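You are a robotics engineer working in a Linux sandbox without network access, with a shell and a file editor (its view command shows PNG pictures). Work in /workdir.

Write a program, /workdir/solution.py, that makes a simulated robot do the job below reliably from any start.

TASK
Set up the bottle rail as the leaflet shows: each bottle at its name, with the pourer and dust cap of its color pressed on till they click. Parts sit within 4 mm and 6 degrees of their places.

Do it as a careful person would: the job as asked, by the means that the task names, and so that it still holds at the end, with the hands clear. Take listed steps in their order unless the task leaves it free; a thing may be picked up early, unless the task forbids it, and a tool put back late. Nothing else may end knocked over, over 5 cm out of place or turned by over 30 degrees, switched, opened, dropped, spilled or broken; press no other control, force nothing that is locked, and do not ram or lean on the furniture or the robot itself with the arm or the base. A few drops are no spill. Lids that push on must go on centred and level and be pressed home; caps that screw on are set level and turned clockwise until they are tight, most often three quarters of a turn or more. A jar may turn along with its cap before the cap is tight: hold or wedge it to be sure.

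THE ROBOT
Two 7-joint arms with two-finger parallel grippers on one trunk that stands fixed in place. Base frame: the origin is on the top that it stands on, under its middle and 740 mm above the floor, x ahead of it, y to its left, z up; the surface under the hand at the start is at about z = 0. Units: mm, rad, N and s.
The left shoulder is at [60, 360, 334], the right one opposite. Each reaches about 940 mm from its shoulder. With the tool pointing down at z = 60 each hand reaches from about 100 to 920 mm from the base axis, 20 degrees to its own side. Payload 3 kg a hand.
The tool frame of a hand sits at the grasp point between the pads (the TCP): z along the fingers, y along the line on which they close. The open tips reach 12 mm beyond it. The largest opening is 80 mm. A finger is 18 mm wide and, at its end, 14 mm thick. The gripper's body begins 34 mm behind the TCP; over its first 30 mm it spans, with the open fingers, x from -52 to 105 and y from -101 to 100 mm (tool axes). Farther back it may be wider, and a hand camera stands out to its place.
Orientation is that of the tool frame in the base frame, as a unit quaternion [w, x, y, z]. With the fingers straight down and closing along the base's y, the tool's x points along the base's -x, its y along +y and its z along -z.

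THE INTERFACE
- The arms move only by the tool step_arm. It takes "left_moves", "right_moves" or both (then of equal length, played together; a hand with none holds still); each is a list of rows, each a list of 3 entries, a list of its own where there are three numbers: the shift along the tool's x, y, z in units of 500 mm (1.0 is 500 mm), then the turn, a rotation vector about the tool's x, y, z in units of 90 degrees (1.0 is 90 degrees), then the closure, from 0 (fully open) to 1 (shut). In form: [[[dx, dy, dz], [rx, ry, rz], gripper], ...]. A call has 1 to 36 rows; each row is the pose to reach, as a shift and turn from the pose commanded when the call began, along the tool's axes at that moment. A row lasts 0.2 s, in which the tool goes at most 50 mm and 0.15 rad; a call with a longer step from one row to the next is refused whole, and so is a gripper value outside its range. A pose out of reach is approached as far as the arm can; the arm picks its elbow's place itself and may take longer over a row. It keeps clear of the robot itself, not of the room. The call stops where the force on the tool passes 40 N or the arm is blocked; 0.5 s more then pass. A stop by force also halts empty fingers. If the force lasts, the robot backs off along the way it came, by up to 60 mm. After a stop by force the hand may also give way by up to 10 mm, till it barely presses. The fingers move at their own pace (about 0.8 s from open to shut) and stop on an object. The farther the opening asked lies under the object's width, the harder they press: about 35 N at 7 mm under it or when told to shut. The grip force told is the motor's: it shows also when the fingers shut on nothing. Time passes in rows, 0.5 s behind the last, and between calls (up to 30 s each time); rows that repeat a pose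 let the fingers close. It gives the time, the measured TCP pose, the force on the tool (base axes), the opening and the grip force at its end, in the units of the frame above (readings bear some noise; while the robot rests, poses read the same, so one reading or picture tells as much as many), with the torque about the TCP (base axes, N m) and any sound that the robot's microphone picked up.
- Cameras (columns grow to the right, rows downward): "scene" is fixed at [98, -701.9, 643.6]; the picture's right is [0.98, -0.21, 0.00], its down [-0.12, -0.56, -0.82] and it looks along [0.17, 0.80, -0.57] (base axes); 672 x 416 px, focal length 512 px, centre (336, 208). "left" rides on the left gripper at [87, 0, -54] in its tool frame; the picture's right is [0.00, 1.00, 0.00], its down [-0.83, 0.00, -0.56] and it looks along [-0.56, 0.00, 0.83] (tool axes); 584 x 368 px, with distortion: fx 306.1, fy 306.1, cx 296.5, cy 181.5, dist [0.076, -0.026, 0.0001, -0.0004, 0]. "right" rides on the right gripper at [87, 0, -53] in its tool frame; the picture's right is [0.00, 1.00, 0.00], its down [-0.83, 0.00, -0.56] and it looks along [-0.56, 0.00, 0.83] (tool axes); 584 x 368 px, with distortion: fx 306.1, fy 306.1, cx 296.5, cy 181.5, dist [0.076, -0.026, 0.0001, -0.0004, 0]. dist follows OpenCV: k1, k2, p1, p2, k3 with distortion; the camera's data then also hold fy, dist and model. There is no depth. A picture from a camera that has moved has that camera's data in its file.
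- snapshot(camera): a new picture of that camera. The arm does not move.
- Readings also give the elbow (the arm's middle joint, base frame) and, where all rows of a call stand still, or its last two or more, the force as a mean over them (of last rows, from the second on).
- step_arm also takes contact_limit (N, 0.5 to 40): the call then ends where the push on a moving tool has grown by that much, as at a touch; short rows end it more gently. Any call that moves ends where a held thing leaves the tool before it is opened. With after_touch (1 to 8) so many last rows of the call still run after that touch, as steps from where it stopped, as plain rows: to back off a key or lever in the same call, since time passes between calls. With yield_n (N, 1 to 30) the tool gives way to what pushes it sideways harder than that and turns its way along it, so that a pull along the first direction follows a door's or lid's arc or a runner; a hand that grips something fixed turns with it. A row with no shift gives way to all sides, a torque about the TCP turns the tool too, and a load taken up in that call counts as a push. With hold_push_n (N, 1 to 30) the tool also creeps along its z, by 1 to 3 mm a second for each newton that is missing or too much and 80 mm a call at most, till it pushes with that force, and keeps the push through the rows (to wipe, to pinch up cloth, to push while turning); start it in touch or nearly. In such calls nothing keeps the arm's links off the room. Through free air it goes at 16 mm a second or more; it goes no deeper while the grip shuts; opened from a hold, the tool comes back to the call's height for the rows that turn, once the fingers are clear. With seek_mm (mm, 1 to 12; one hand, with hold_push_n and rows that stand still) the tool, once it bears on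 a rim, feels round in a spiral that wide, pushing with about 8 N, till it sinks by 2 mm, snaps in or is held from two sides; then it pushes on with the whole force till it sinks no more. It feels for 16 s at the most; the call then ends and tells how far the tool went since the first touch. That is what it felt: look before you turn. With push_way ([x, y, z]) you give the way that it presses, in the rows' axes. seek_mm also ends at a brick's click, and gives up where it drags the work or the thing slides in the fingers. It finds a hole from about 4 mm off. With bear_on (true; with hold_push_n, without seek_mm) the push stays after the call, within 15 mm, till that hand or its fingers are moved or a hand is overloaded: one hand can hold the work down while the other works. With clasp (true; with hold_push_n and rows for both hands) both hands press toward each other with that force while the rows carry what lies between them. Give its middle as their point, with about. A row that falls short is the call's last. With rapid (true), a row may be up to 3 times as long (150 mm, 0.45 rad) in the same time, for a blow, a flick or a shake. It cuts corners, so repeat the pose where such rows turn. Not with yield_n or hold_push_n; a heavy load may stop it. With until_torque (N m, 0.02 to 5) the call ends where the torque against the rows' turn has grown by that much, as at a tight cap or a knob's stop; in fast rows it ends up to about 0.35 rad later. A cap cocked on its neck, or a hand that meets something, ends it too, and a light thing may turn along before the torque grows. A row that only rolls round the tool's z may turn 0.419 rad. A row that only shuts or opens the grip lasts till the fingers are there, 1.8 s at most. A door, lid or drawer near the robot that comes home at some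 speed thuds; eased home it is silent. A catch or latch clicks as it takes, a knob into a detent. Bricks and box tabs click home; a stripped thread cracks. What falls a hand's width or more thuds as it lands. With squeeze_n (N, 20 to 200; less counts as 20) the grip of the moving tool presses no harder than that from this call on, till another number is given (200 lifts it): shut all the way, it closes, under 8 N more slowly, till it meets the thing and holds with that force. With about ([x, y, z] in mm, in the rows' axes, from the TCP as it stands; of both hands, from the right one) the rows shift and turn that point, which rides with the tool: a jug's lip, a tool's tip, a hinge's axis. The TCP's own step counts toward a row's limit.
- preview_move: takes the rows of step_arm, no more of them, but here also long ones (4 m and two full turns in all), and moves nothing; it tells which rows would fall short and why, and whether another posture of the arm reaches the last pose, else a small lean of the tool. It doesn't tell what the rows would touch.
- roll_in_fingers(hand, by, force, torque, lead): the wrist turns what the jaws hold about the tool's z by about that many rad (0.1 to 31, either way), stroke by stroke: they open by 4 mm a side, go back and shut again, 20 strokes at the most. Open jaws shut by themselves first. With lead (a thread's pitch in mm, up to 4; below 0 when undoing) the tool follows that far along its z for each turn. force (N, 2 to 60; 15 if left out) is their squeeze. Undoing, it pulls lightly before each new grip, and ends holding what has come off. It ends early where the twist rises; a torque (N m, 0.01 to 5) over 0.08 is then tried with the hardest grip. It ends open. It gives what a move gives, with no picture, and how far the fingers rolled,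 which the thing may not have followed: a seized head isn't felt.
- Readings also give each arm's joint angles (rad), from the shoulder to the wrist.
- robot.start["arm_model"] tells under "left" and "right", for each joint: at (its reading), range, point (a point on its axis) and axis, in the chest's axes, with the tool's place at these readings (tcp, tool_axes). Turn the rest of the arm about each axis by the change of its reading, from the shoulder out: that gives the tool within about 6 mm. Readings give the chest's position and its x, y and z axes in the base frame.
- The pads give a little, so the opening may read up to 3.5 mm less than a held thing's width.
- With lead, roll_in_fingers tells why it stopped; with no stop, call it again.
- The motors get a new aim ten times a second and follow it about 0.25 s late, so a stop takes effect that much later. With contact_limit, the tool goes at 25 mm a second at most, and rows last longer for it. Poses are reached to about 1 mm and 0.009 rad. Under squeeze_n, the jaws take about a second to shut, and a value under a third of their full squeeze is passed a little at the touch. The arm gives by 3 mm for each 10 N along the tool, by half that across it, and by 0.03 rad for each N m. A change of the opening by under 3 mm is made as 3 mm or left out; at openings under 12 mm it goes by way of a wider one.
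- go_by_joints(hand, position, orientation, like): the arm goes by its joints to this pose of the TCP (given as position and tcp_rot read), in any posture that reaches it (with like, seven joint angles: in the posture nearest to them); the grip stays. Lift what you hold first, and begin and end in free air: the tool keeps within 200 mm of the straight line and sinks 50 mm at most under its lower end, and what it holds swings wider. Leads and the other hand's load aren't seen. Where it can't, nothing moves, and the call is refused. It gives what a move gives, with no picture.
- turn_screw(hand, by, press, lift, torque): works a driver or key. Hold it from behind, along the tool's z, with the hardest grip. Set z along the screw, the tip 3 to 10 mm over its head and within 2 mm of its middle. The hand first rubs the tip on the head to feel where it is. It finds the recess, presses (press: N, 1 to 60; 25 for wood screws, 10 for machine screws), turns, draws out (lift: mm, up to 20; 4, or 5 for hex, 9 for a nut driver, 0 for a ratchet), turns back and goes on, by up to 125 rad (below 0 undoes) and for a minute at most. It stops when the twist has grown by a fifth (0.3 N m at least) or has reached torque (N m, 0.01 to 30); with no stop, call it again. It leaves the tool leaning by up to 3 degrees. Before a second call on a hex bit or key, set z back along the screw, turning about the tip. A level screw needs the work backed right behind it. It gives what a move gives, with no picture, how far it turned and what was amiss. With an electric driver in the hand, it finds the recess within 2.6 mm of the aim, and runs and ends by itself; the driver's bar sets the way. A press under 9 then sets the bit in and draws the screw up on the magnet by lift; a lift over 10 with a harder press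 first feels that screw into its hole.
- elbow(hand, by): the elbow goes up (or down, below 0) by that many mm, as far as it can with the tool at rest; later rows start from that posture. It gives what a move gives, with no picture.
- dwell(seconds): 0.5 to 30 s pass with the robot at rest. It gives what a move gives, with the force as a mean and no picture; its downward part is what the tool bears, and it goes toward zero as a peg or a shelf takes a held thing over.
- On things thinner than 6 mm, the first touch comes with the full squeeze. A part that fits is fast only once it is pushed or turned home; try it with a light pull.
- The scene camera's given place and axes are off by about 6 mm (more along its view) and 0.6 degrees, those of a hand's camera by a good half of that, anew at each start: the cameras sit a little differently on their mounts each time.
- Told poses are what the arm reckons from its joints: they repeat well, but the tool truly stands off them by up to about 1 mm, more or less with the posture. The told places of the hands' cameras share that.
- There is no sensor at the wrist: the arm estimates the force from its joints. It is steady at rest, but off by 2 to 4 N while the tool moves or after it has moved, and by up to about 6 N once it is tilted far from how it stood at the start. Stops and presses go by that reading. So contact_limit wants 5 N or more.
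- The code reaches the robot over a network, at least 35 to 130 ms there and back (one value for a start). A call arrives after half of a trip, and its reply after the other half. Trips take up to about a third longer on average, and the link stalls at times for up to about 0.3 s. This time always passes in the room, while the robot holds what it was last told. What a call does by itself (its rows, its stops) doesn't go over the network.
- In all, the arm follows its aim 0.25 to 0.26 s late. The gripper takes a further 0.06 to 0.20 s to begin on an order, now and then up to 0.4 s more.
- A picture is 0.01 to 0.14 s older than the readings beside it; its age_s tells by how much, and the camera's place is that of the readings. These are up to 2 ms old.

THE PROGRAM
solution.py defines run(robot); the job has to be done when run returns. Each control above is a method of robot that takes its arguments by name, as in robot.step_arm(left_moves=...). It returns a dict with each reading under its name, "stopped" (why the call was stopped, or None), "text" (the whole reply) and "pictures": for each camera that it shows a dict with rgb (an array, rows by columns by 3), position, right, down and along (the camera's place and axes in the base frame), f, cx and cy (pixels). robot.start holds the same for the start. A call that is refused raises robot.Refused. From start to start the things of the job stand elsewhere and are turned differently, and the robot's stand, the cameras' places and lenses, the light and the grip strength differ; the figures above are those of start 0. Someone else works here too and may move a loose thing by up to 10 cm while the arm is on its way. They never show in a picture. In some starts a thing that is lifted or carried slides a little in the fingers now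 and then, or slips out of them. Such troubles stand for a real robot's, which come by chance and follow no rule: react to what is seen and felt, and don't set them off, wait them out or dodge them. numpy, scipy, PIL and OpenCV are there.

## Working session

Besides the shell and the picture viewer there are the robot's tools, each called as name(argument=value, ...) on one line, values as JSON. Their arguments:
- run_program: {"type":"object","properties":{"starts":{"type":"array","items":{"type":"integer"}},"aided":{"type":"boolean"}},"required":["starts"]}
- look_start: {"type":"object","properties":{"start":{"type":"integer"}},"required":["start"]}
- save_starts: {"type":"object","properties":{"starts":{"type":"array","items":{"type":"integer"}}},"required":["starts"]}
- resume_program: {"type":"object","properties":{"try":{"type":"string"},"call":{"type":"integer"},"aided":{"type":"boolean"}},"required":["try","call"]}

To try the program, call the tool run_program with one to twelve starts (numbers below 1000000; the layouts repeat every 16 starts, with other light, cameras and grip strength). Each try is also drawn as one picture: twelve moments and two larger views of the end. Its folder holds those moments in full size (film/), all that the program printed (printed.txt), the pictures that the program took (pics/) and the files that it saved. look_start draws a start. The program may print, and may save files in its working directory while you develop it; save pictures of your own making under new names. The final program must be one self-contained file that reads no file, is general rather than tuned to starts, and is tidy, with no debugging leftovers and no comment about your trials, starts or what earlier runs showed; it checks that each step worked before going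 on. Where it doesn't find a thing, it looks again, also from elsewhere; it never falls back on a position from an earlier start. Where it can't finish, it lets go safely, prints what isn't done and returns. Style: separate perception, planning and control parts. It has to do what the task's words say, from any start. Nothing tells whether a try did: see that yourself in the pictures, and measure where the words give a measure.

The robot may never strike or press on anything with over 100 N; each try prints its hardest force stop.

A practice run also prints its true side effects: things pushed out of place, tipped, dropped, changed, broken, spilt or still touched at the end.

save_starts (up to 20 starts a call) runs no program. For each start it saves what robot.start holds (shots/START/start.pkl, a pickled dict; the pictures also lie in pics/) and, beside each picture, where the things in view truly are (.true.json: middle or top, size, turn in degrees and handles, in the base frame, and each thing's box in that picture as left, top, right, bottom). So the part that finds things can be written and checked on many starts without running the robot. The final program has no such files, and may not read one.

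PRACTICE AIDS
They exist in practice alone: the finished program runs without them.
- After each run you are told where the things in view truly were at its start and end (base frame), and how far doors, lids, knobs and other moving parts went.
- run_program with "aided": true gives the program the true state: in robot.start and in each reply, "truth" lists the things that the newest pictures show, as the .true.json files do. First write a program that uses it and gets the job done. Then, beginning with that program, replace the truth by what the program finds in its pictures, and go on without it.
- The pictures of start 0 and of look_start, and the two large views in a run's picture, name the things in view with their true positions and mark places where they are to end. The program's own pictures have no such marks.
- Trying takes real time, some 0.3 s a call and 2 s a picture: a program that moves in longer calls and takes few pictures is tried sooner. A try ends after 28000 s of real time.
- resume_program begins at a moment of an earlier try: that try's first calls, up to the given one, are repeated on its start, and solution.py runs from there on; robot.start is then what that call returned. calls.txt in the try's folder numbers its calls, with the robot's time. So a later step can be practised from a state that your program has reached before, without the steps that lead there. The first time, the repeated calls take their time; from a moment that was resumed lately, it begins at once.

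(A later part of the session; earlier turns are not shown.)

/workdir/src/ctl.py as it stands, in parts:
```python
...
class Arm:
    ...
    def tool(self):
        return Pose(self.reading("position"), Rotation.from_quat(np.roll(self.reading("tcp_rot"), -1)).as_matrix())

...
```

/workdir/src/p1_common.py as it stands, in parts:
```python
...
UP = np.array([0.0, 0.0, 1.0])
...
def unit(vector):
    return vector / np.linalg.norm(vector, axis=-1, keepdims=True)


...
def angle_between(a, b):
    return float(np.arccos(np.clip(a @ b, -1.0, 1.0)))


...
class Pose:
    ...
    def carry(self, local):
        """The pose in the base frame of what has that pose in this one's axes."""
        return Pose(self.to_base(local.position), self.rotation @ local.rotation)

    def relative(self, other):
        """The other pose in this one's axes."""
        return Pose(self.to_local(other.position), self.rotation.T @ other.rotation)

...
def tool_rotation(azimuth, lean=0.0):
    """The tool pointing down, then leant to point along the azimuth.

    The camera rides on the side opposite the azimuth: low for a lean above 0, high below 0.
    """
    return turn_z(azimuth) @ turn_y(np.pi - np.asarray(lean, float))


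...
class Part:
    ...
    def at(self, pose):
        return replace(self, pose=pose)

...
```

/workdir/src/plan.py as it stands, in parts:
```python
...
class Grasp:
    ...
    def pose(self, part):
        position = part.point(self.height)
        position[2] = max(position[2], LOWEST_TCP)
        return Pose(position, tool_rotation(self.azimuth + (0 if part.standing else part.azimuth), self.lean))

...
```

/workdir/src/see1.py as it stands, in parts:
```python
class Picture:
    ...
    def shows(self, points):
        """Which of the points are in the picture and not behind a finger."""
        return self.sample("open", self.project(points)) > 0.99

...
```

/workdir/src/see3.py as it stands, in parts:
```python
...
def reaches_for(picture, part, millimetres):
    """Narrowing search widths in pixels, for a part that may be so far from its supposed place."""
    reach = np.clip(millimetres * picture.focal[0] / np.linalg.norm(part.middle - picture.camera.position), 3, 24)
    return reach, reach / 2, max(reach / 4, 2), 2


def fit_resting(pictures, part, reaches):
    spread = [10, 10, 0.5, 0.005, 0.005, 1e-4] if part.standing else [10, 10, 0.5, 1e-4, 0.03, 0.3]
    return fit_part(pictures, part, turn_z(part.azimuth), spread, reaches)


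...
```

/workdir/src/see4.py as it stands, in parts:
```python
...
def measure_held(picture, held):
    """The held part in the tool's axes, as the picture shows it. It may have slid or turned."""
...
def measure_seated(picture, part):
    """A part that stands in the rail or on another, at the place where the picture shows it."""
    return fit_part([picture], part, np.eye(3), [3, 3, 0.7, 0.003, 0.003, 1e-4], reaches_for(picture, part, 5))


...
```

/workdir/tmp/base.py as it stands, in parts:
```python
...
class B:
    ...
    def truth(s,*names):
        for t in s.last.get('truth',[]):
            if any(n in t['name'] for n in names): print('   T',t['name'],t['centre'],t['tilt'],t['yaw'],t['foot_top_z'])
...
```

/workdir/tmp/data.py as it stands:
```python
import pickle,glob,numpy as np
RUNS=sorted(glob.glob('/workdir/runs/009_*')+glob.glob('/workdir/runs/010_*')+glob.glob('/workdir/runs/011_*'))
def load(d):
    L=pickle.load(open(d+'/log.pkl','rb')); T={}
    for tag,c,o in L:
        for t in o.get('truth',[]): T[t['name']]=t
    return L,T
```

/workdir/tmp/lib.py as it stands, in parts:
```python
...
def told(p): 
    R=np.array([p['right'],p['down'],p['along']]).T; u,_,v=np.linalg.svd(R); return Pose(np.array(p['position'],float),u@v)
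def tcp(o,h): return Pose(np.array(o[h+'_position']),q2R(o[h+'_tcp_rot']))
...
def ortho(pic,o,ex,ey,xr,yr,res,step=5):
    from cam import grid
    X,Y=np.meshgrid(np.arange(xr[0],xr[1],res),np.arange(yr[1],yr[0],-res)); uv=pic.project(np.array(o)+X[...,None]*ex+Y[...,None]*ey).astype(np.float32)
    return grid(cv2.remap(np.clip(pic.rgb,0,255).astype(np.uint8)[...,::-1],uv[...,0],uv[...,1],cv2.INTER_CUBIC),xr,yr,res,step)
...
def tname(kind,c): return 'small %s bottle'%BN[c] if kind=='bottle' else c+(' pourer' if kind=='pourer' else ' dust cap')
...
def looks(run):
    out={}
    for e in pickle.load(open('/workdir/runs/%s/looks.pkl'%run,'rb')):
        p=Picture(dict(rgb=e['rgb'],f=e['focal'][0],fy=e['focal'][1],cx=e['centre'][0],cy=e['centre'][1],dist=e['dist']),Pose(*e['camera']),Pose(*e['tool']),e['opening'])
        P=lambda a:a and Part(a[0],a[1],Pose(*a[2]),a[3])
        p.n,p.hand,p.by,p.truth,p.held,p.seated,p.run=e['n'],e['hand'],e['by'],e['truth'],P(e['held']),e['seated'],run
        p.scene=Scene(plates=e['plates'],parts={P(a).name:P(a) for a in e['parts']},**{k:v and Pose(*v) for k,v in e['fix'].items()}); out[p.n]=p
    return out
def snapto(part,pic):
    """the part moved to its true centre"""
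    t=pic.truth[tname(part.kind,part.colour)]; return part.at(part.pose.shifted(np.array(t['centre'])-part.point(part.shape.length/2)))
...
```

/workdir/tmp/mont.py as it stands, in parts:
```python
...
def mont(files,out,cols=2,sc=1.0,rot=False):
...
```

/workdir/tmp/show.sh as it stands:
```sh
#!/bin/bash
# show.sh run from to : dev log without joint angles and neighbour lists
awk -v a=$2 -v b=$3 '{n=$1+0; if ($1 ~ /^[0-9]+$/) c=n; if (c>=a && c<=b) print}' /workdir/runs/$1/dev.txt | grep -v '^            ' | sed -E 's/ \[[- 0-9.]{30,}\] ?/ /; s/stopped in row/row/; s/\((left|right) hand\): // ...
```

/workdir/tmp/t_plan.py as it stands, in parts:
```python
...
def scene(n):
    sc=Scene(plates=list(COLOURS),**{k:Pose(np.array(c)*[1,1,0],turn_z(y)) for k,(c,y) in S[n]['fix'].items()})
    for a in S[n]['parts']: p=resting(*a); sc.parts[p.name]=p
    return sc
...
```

View /workdir/tmp/m.png

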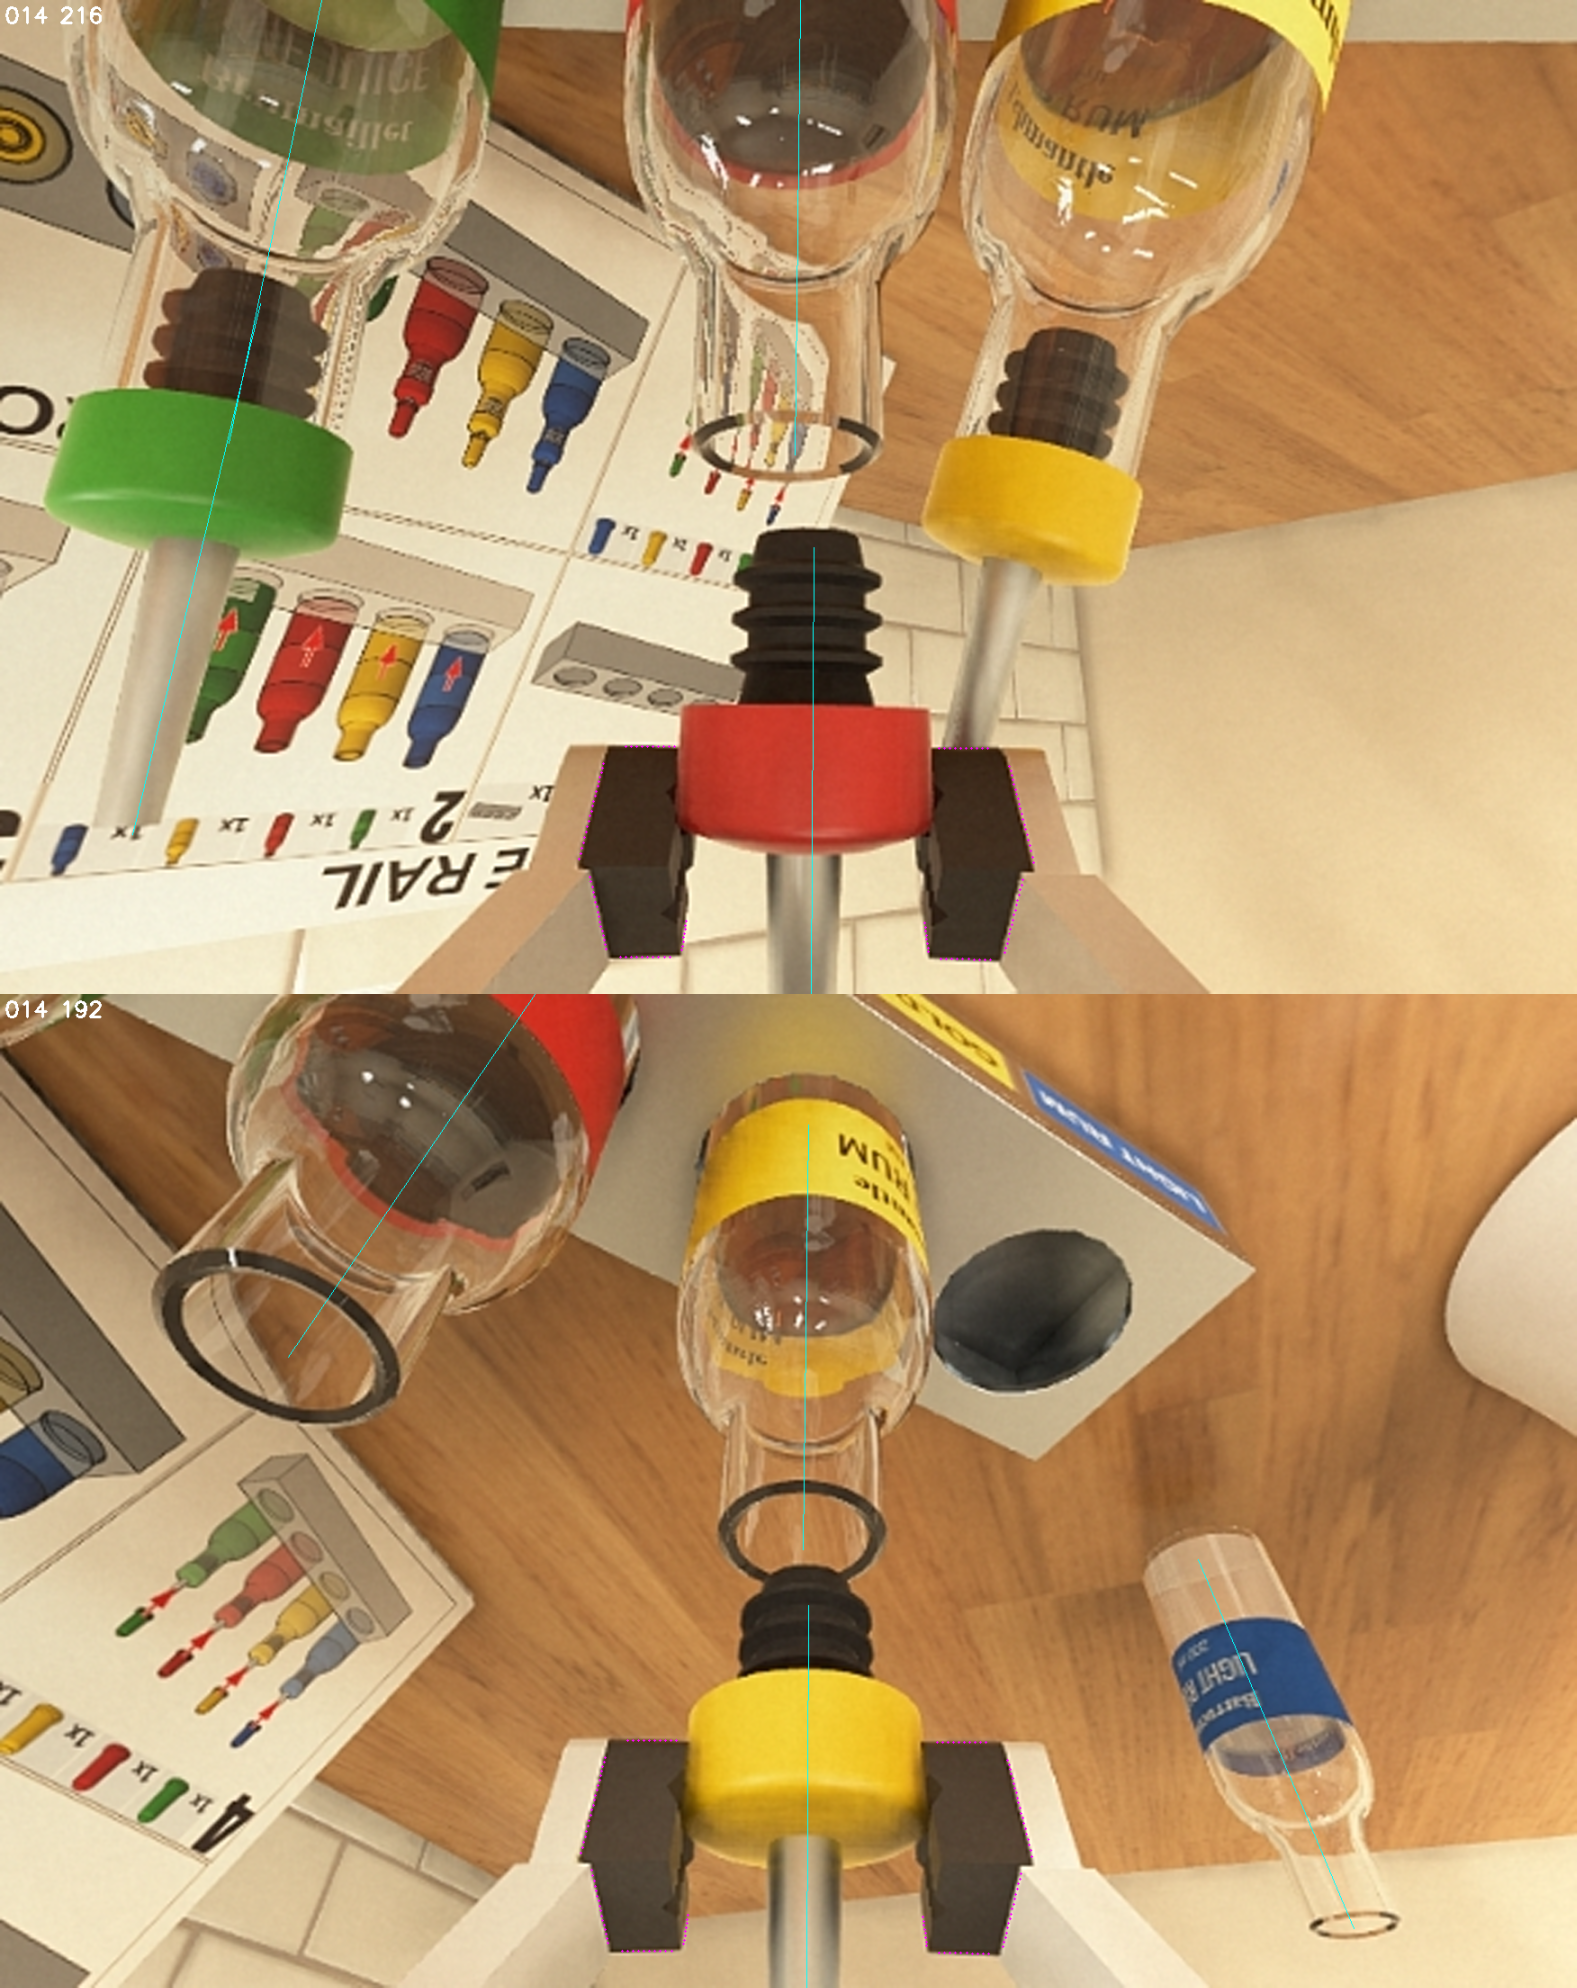

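```bash
cd /workdir/tmp && ./show.sh 014_start3 195 203 250; cat > a.py <<'E'
from lib import *
L=looks('014_start3')
for n,p in L.items():
    if n>303: break
    if n in (32,94,205,268,294,6,9,12,16,19,22,25): pass
    out=[]
    for name,part in p.scene.parts.items():
        t=p.truth.get(tname(part.kind,part.colour))
        if not t or (p.held and p.held.name==name): continue
        q=snapto(part,p); d=np.linalg.norm(q.middle-p.camera.position)
        if d>260 or not p.shows([q.middle])[0] or part.kind=='bottle' : continue
        f=fit_resting([p],q,reaches_for(p,q,5)) if t['centre'][2]<100 else measure_seated(p,q)
        if f.score>.7: out.append('%s %s d%.0f s%.2f base %s tool %s'%(name,'st' if q.standing else 'ly',d,f.score,(f.middle-q.middle).round(1),((f.middle-q.middle)@p.tool.rotation).round(1)))
    if out: print(n,p.hand,p.by[-1],p.tool.position.round(),'z',p.tool.rotation[:,2].round(2),'x',p.tool.rotation[:,0].round(2),''.join('\n     '+o for o in out))
E
python3 a.py
```

```text
195  396   st r 2 22.0 [311.9, 229.7, 180.5] F [1.2, -1.6, 16.5] w 28.1 25.2  HEARD snap
196  398   st r 1  [311.8, 229.7, 180.4] F [2.1, -0.5, 1.8] w 49.1 0.1 
197  399   st r 2  [311.2, 228.1, 200.7] F [1.6, -0.7, 0.5] w 49.1 0.1 
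197  399 MISHAP the right arm stopped short
197  399 
==== choose right red pourer [ 504. -113.   16.]  az 0 lean -30 h 38 open 49 cost 2.7 cpu 3
198  404   gj r [ 519. -139.  307.] dq 1.09 dt 5.1 off 0.03 
199  405   gj r [ 504. -170.  252.] dq 0.25 dt 1.2 off 0.01 
200  407   st r 5  [503.6, -170.1, 102.1] F [2.0, 0.5, 2.7] w 49.1 0.1 
202  408 find_parts 
203  409   st r 2  [509.8, -141.4, 52.8] F [2.8, 0.9, 3.0] w 49.1 0.1 
154 left sight [414. -45. 140.] z [ 0.  0. -1.] x [-0.77  0.64  0.  ] 
     red cap ly d201 s0.88 base [-0.2 -1.5 -0.1] tool [-0.8 -1.3  0.1]
     green pourer st d185 s0.84 base [ 0.  -1.  -0.1] tool [-0.7 -0.7  0.1]
     yellow pourer st d174 s0.85 base [-0.5 -0.4  0.1] tool [ 0.1 -0.6 -0.2]
157 left take [412. -46.  83.] z [ 0.  0. -1.] x [-0.77  0.64  0.  ] 
     red cap ly d148 s0.91 base [-0.3 -1.5 -0. ] tool [-0.7 -1.3  0. ]
     yellow pourer st d123 s0.76 base [-0.7 -0.3 -0. ] tool [ 0.4 -0.7  0. ]
179 right sight [390. -17. 136.] z [ 0.17  0.2  -0.97] x [-0.62 -0.74 -0.26] 
     blue pourer st d160 s0.80 base [-0.5 -1.3 -0.2] tool [ 1.3 -0.5 -0.1]
202 right sight [ 507. -170.  103.] z [ 0.    0.5  -0.86] x [0.   0.86 0.5 ] 
     blue pourer st d185 s0.79 base [ 4.1 -1.1 -0.2] tool [-1.   4.1 -0.4]
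     red pourer ly d179 s0.91 base [ 3.6  0.1 -0. ] tool [0.1 3.6 0.1]
205 right take [ 512. -141.   54.] z [-0.02  0.5  -0.86] x [-0.03  0.86  0.5 ] 
     red pourer ly d132 s0.82 base [ 3.4 -0.4  0.1] tool [-0.4  3.4 -0.3]
265 right sight [ 514. -170.  103.] z [-0.02  0.5  -0.87] x [-0.04  0.86  0.5 ] 
     blue pourer st d187 s0.71 base [ 3.9 -1.  -0.2] tool [-1.1  3.9 -0.4]
     red pourer ly d180 s0.90 base [ 3.7 -0.  -0.1] tool [-0.2  3.7 -0. ]
268 right take [ 515. -142.   54.] z [-0.02  0.5  -0.87] x [-0.04  0.86  0.5 ] 
     red pourer ly d132 s0.83 base [ 3.6 -0.8  0.1] tool [-0.8  3.6 -0.6]
291 left sight [309. -70. 107.] z [ 0.2   0.17 -0.96] x [0.74 0.62 0.26] 
     red cap ly d183 s0.89 base [-1.4  0.8 -0.1] tool [-0.5 -1.5 -0.1]
     green cap ly d209 s0.82 base [-1.4  0.9 -0.1] tool [-0.5 -1.6 -0. ]
     blue pourer st d174 s0.83 base [-1.   1.6 -0.1] tool [ 0.2 -1.9  0.1]
294 left take [319. -58.  52.] z [ 0.2   0.17 -0.96] x [0.74 0.62 0.26] 
     red cap ly d136 s0.88 base [-1.1  1.2 -0.1] tool [-0.1 -1.6  0.1]
     green cap ly d174 s0.86 base [-0.9  1.2 -0.2] tool [ 0.  -1.5  0.2]
```

```bash
cd /workdir/runs/014_start3 && ls; ls pics | head -8; ls pics | wc -l; sed -n 198,207p calls.txt | cut -c1-260; cd pics; for f in $(ls *.json | grep -v true | sed -n '1,2p;38,41p'); do echo $f; cat $f | tr -d ' \n' | cut -c1-700; echo; done
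```

```text
calls.txt
dev.txt
film
film.png
looks.pkl
pics
printed.txt
solution.py
000_left.json
000_left.png
000_right.json
000_right.png
000_scene.json
000_scene.png
007_right.json
007_right.png
136
198 403.7 s go_by_joints
199 404.9 s go_by_joints
200 406.6 s step_arm
201 407.7 s dwell
202 407.9 s snapshot
203 409.1 s step_arm
204 410.3 s dwell
205 410.4 s snapshot
206 411.3 s step_arm
207 413.2 s step_arm
000_left.json
{"position":[394.5,298.4,398.0],"right":[0.0008,1.0,-0.001],"down":[0.8261,-0.0001,0.5636],"along":[0.5636,-0.0012,-0.8261],"f":306.1,"cx":296.5,"cy":181.5,"fy":306.1,"dist":[0.076,-0.026,0.0001,-0.0004,0],"model":"radial","age_s":0.022}

000_right.json
{"position":[525.2,-99.8,359.4],"right":[0.0014,1.0,-0.0002],"down":[0.8259,-0.001,0.5639],"along":[0.5639,-0.0009,-0.8259],"f":306.1,"cx":296.5,"cy":181.5,"fy":306.1,"dist":[0.076,-0.026,0.0001,-0.0004,0],"model":"radial","age_s":0.028}

191_left.json
{"position":[319.8,123.1,378.5],"right":[0.114,0.9935,-0.0],"down":[0.8207,-0.0942,0.5634],"along":[0.5598,-0.0642,-0.8261],"f":306.1,"cx":296.5,"cy":181.5,"fy":306.1,"dist":[0.076,-0.026,0.0001,-0.0004,0],"model":"radial","age_s":0.048}

194_left.json
{"position":[321.8,122.7,271.7],"right":[0.1143,0.9934,0.0041],"down":[0.8464,-0.0995,0.5232],"along":[0.5201,-0.0564,-0.8522],"f":306.1,"cx":296.5,"cy":181.5,"fy":306.1,"dist":[0.076,-0.026,0.0001,-0.0004,0],"model":"radial","age_s":0.046}

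206_right.json
{"position":[329.7,-91.7,166.4],"right":[-0.7658,0.6431,-0.001],"down":[0.4197,0.501,0.7569],"along":[0.4873,0.5792,-0.6535],"f":306.1,"cx":296.5,"cy":181.5,"fy":306.1,"dist":[0.076,-0.026,0.0001,-0.0004,0],"model":"radial","age_s":0.038}

209_right.json
{"position":[340.2,-81.1,110.9],"right":[-0.7657,0.6432,-0.0014],"down":[0.4197,0.5013,0.7567],"along":[0.4874,0.5789,-0.6538],"f":306.1,"cx":296.5,"cy":181.5,"fy":306.1,"dist":[0.076,-0.026,0.0001,-0.0004,0],"model":"radial","age_s":0.049}
```

```bash
cd /workdir/tmp && cat > a.py <<'E'
from lib import *
import re
L=looks('014_start3'); last={}
for line in open('../runs/014_start3/dev.txt'):
    m=re.match(r'\s*(\d+)\s+\d+\s+st (.) \d+ \S* ?(\[[^\]]*\])',line)
    if m: last[int(m[1])]=np.array(eval(m[3]))
for n,p in L.items():
    if n-2 in last: 
        d=p.tool.position-last[n-2]; print(n,p.hand,p.by[-1],d.round(1),'tool',(d@p.tool.rotation).round(1), 'lean %.0f'%np.degrees(angle_between(p.tool.rotation[:,2],-UP)))
E
python3 a.py; cat ../runs/014_start3/pics/000_right.json;  grep -n "right_position\|right_tcp" -r ../runs/014_start3/printed.txt | head -3
```

```text
29 left sight [ 1.   0.6 -0.1] tool [-1.  -0.6  0.1] lean 0
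32 left take [0.7 0.8 0.5] tool [-1.1 -0.2 -0.5] lean 0
43 left line_up [ 0.1 -0.3  0.3] tool [-0.1 -0.3 -0.3] lean 1
49 left line_up [ 0.3 -0.3  0.2] tool [-0.3 -0.3 -0.2] lean 1
55 left line_up [ 0.1 -0.   0.1] tool [-0.1 -0.  -0.1] lean 1
61 left seat [ 0.4 -0.4 -0.2] tool [-0.4 -0.4  0.2] lean 1
66 left sight [ 0.6  0.2 -0.3] tool [-0.7 -0.1 -0.1] lean 30
69 left take [ 0.4  0.1 -0.1] tool [-0.4 -0.1 -0.1] lean 30
80 left line_up [-0.5  0.   0.3] tool [ 0.5 -0.2  0. ] lean 29
86 left seat [-0.4  0.1 -0. ] tool [ 0.3 -0.1  0.2] lean 29
91 left sight [-0.8  2.2  0.1] tool [-0.1 -2.3 -0.1] lean 45
94 left take [-1.8  1.4  0.3] tool [-1.  -1.9  0.6] lean 45
106 left line_up [-1.3  2.   0.4] tool [-0.  -2.4 -0.5] lean 45
112 left seat [-1.2  1.7 -0.1] tool [ 0.2 -2.1 -0.1] lean 45
118 left sight [-1.   1.9  0. ] tool [ 0.2 -2.1 -0.4] lean 60
122 left view [-0.6  0.1 -0.3] tool [ 0.2 -0.2  0.6] lean 39
127 left sight [-1.1  2.2  0.2] tool [-0.1 -2.4 -0.2] lean 60
131 left view [-0.2 -0.1 -0.3] tool [-0.  -0.1  0.4] lean 40
136 left sight [-1.1  1.9  0.3] tool [-0.2 -2.2 -0.2] lean 60
140 left view [-0.7  0.1 -0.4] tool [ 0.3 -0.3  0.7] lean 39
145 left sight [-1.2  2.1  0.1] tool [-0.  -2.4 -0.1] lean 60
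149 left view [-0.   0.1 -0.3] tool [-0.2  0.1  0.2] lean 39
154 left sight [-1.   0.1  0.1] tool [ 0.8 -0.6 -0.1] lean 0
157 left take [-0.9  0.1 -0.4] tool [ 0.7 -0.5  0.4] lean 0
168 left line_up [-0.2 -0.3 -0.4] tool [ 0.2 -0.3  0.4] lean 3
179 right sight [-0.9 -1.5 -0.5] tool [ 1.9 -0.3  0.1] lean 15
182 right take [-0.8 -2.3 -0.7] tool [ 2.4 -0.8  0.1] lean 15
192 right line_up [-0.8 -2.1 -0.4] tool [ 2.3  0.  -0.1] lean 12
202 right sight [ 3.1 -0.   1. ] tool [ 0.5  3.1 -0.9] lean 30
205 right take [2.7 0.  1. ] tool [ 0.4  2.7 -0.9] lean 30
216 right line_up [-0.3 -1.7 -1. ] tool [ 1.6 -1.1 -0. ] lean 38
222 right line_up [-0.4 -1.  -0.8] tool [ 1.2 -0.5  0. ] lean 39
228 right line_up [-0.4 -1.1 -1.1] tool [ 1.4 -0.6  0.2] lean 40
236 right line_up [-0.2 -1.1 -0.8] tool [ 1.2 -0.7  0. ] lean 40
244 right line_up [-0.3 -0.8 -1.4] tool [ 1.5 -0.4  0.5] lean 40
250 right line_up [-0.7 -1.3 -1.2] tool [ 1.8 -0.5  0.1] lean 40
265 right sight [2.4 0.1 0.6] tool [ 0.3  2.4 -0.5] lean 30
268 right take [ 2.6 -0.5  1. ] tool [-0.   2.6 -1.2] lean 30
279 right line_up [-0.6 -1.  -1.1] tool [ 1.6 -0.4  0.2] lean 39
291 left sight [-1.4  2.3 -0. ] tool [ 0.4 -2.7  0.2] lean 15
294 left take [-0.8  2.3 -0.2] tool [ 0.8 -2.2  0.4] lean 15
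306 left line_up [-1.8  1.5  0.3] tool [-0.4 -2.3 -0.1] lean 79
309 left line_up [-1.4  1.9  0. ] tool [-0.4 -2.3 -0.5] lean 115
312 left line_up [-1.   2.6  0.2] tool [-0.7 -2.4 -1.3] lean 106
318 left line_up [-1.3  2.   0.2] tool [-0.5 -2.3 -0.6] lean 107
324 left line_up [-1.2  2.1  0.3] tool [-0.6 -2.2 -0.7] lean 107
330 left line_up [-1.3  1.7  0.1] tool [-0.3 -2.1 -0.5] lean 106
336 left line_up [-1.6  2.   0.2] tool [-0.4 -2.5 -0.5] lean 110
342 left line_up [-1.2  2.4  0.3] tool [-0.6 -2.4 -1. ] lean 106
345 left line_up [-1.6  1.9 -0.1] tool [-0.1 -2.5 -0.5] lean 110
{"position": [525.2, -99.8, 359.4], "right": [0.0014, 1.0, -0.0002], "down": [0.8259, -0.001, 0.5639], "along": [0.5639, -0.0009, -0.8259], "f": 306.1, "cx": 296.5, "cy": 181.5, "fy": 306.1, "dist": [0.076, -0.026, 0.0001, -0.0004, 0], "model": "radial", "age_s": 0.028}
```

```bash
cd /workdir/tmp && cat data.py; cat > a.py <<'E'
from lib import *
for s in list(RUNS)[:6]:
    L=load(s)
    for h in ('left','right'):
        rows=[(tcp(o,h),told(o['pictures'][h])) for tag,hh,o in L if h in o.get('pictures',{}) and h+'_position' in o]
        # cam = p + R m + c
        A=np.concatenate([np.c_[t.rotation,np.eye(3)] for t,c in rows]); b=np.concatenate([c.position-t.position for t,c in rows])
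        x=np.linalg.lstsq(A,b,rcond=None)[0]; x0=np.linalg.lstsq(A[:,:3],b,rcond=None)[0]
        rv=np.array([Rotation.from_matrix(rows[0][0].relative(rows[0][1]).rotation.T@t.relative(c).rotation).as_rotvec() for t,c in rows])
        print(s,h,len(rows),'rigid rms %.2f'%np.std(A[:,:3]@x0-b),'with base offset rms %.2f'%np.std(A@x-b),x.round(1),'rot spread',rv.std(0).round(4),np.abs(rv).max().round(4))
E
python3 a.py
```

```text
import pickle,glob,numpy as np
RUNS=sorted(glob.glob('/workdir/runs/009_*')+glob.glob('/workdir/runs/010_*')+glob.glob('/workdir/runs/011_*'))
def load(d):
    L=pickle.load(open(d+'/log.pkl','rb')); T={}
    for tag,c,o in L:
        for t in o.get('truth',[]): T[t['name']]=t
    return L,TTraceback (most recent call last):
  File "/workdir/tmp/a.py", line 5, in <module>
    rows=[(tcp(o,h),told(o['pictures'][h])) for tag,hh,o in L if h in o.get('pictures',{}) and h+'_position' in o]
                                                ^^^^^^^^
ValueError: too many values to unpack (expected 3)
```

```bash
cd /workdir/tmp && sed -i 's/    L=load(s)/    L,_=load(s)/' a.py && python3 a.py; sed -n 1,47p survey_run.py | cut -c1-220
```

```text
/workdir/runs/009_start36 left 4 rigid rms 0.12 with base offset rms 0.10 [ 86.5   0.  -53.5   0.3  -1.1  -0. ] rot spread [0.0006 0.0008 0.0004] 0.0013
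/workdir/runs/009_start36 right 4 rigid rms 0.30 with base offset rms 0.15 [ 86.7  -0.4 -54.6  -1.5   1.6  -1. ] rot spread [0.0004 0.0002 0.0005] 0.001
/workdir/runs/009_start37 left 4 rigid rms 0.20 with base offset rms 0.11 [ 86.7  -1.1 -53.9  -0.6   2.5  -0.6] rot spread [0.0004 0.0006 0.0007] 0.0018
/workdir/runs/009_start37 right 4 rigid rms 0.32 with base offset rms 0.16 [ 87.   -0.1 -53.8   1.8  -1.2  -0.3] rot spread [0.0005 0.0006 0.0003] 0.0011
/workdir/runs/010_start38 left 7 rigid rms 0.36 with base offset rms 0.23 [ 86.7   0.  -53.6   1.2  -0.2  -0.2] rot spread [0.0026 0.0013 0.0012] 0.0094
/workdir/runs/010_start38 right 6 rigid rms 0.35 with base offset rms 0.16 [ 86.6  -0.6 -53.7  -1.8  -0.1  -0.2] rot spread [0.0009 0.0008 0.0006] 0.003
/workdir/runs/010_start39 left 7 rigid rms 0.22 with base offset rms 0.17 [ 86.9  -0.2 -53.4   0.2  -0.9  -0. ] rot spread [0.0019 0.0014 0.001 ] 0.0061
/workdir/runs/010_start39 right 6 rigid rms 0.27 with base offset rms 0.12 [ 86.7  -0.1 -53.4  -0.5   1.7   0.1] rot spread [0.0012 0.0007 0.0003] 0.0034
/workdir/runs/010_start40 left 7 rigid rms 0.39 with base offset rms 0.19 [ 86.8   0.1 -53.5   0.3  -1.2  -0.2] rot spread [0.001  0.0012 0.001 ] 0.003
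/workdir/runs/010_start40 right 6 rigid rms 0.36 with base offset rms 0.14 [ 86.1  -0.2 -53.7  -1.8   1.5   0.1] rot spread [0.0009 0.0011 0.0008] 0.002
/workdir/runs/010_start41 left 7 rigid rms 0.34 with base offset rms 0.28 [ 86.8   0.3 -53.3  -0.   -1.    0.2] rot spread [0.0008 0.001  0.0006] 0.0027
/workdir/runs/010_start41 right 6 rigid rms 0.21 with base offset rms 0.20 [ 86.7   1.3 -53.8  -0.1   0.1  -0.3] rot spread [0.0013 0.0009 0.0013] 0.0045
def camera_pose(target,dist,az,el):
    az,el=np.radians(az),np.radians(el)
    R=tool_rotation(az,np.radians(56)-el)
    return Pose(np.array(target)-direction(az,-el)*dist-R@[87,0,-54],R)
def run(robot):
    import io,contextlib
    with contextlib.redirect_stdout(io.StringIO()): run2(robot)
def run2(robot):
    b=B(robot); T={}
    K={h:Kinematics(robot.start['arm_model'][h],np.array(robot.start['chest position'])) for h in ('left','right')}
    def cost(h,P):
        k=K[h]; Q=k.postures(P); q0=np.array(b.last[h+'_joint angles'])
        if not len(Q): return 99,None
        c=np.linalg.norm(Q-q0,axis=1)*.3+np.abs(Q[:,2])*.5+3*np.maximum(0,.4-k.limit_margin(Q))+np.maximum(0,40-k.self_clearance(k.balls(Q)))/20
        return c.min(),Q[c.argmin()]
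    def go(h,P): b.joints(h,P.position,P.rotation,cost(h,P)[1])
    def snap(h,tag):
        o=b.snap(h,tag)
        for t in o['truth']: T[t['name']]=t
    for h in K:
        p,R=b.pose(h); b.move(h,[p[0]-30,p[1],420],R)
    go('left',Pose(np.array([330.,560,440]),tool_rotation(.5)))
    for v in (((300,-300,0),470,0,88),((310,0,0),470,0,88),((540,-110,0),520,15,72)):
        go('right',camera_pose(*v)); snap('right','survey')
    rng=np.random.default_rng(int(robot.start['left_position'][0]))
    small=[t for n,t in T.items() if ('pourer' in n or 'cap' in n) and 220<t['centre'][0]<430 and t['centre'][1]<-120]
    for t in [small[i] for i in rng.permutation(len(small))[:2]]:
        R=tool_rotation(rng.uniform(-.5,.5),rng.uniform(-.5,0)); c=np.array(t['centre'])
        P=Pose(c-R[:,2]*110,R)
        if cost('right',P)[0]>2.5 or cost('right',P.shifted(UP*220))[0]>2.5: continue
        go('right',P.shifted(UP*220)); b.move('right',P.position,R); snap('right','hover'); b.move('right',P.position+UP*220,R)
    go('right',Pose(np.array([330.,-560,440]),tool_rotation(-.5)))
    for v in (((310,480,0),560,0,88),((310,230,0),560,0,88),((540,290,0),560,-10,74)):
        go('left',camera_pose(*v)); snap('left','survey')
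    r=T['bottle rail']; c=np.array(r['centre']); n=direction(np.radians(r['yaw']-90))
    for s in (1,-1):
        eye=c+s*n*170+UP*430; al=unit(c-eye); best=[]
        for a in np.arange(0,6.28,.3):
            R=turn_between(-UP,al)@tool_rotation(a,np.radians(56-90)); P=Pose(eye-R@[87,0,-54],R); best.append((cost('left',P)[0],a,P))
        k,_,P=min(best)
        if k<3: go('left',P); snap('left','rail')
    bs=[t for n,t in T.items() if 'bottle' in n and 'rail' not in n and 330<t['centre'][0]<480]
    for t in bs[:1]:
        R=tool_rotation(rng.uniform(-.5,.5),0); c=np.array(t['centre']); P=Pose(np.array([c[0],c[1],250.]),R)
        if cost('left',P)[0]<2.5: go('left',P.shifted(UP*120)); b.move('left',P.position,R); snap('left','hover'); b.move('left',P.position+UP*120,R)
    b.log.append(('start','',robot.start))
    b.save()
```

```bash
cd /workdir/tmp
cat > a.py <<'E'
from lib import *
import re
L=looks('014_start3'); last={}
for line in open('../runs/014_start3/dev.txt'):
    m=re.match(r'\s*(\d+)\s+\d+\s+st (.) \d+ \S* ?(\[[^\]]*\])',line)
    if m: last[int(m[1])]=np.array(eval(m[3]))
R0=tool_rotation(0.); E=pickle.load(open('../runs/014_start3/looks.pkl','rb'))
for h in ('left','right'):
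    ns=[n for n,p in L.items() if n-2 in last and p.hand==h]
    A=np.concatenate([np.eye(3)-L[n].tool.rotation@R0.T for n in ns]); b=np.concatenate([L[n].tool.position-last[n-2] for n in ns])
    c=np.linalg.lstsq(A,b,rcond=None)[0]; print(h,c,np.std(A@c-b))
    for e in E:
        if e['hand']==h and not e.get('fixed'):
            d=c-e['tool'][1]@R0.T@c; e['tool']=(e['tool'][0]-d,e['tool'][1]); e['camera']=(e['camera'][0]-d,e['camera'][1]); e['fixed']=1
pickle.dump(E,open('../runs/014_start3/looks.pkl','wb'))
L=looks('014_start3'); ims=[]
for n in (216,279):
    p=L[n]; h=measure_held(p,p.held); q=h.at(p.tool.carry(h.pose)); print(h.score,h.pose.position,h.axis)
    ex=unit(np.cross(q.axis,q.middle-p.camera.position))
    ims.append(ortho(p,q.pose.position,ex,q.axis,(-18,18),(-4,50),.05,2))
p=L[216]; q=measure_seated(p,snapto(p.scene.parts['green pourer'],p)); ex=unit(np.cross(q.axis,q.middle-p.camera.position))
ims.append(ortho(p,q.pose.position,ex,q.axis,(-18,18),(18,72),.05,2))
mont(ims,'m.png',3,.9)
E
python3 a.py
```

```text
left [-0.31244989  1.18704908  0.00983938] 0.24013560187265873
right [ 1.48260029 -1.41181884 -0.20778634] 0.2501788050176444
0.5547064349888073 [22.95296497 -0.3925955  30.98667255] [-0.62641513  0.0098143  -0.77942785]
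0.495722099449536 [22.80795783 -0.38431926 31.86763032] [-0.64099735  0.0163779  -0.76736834]
```

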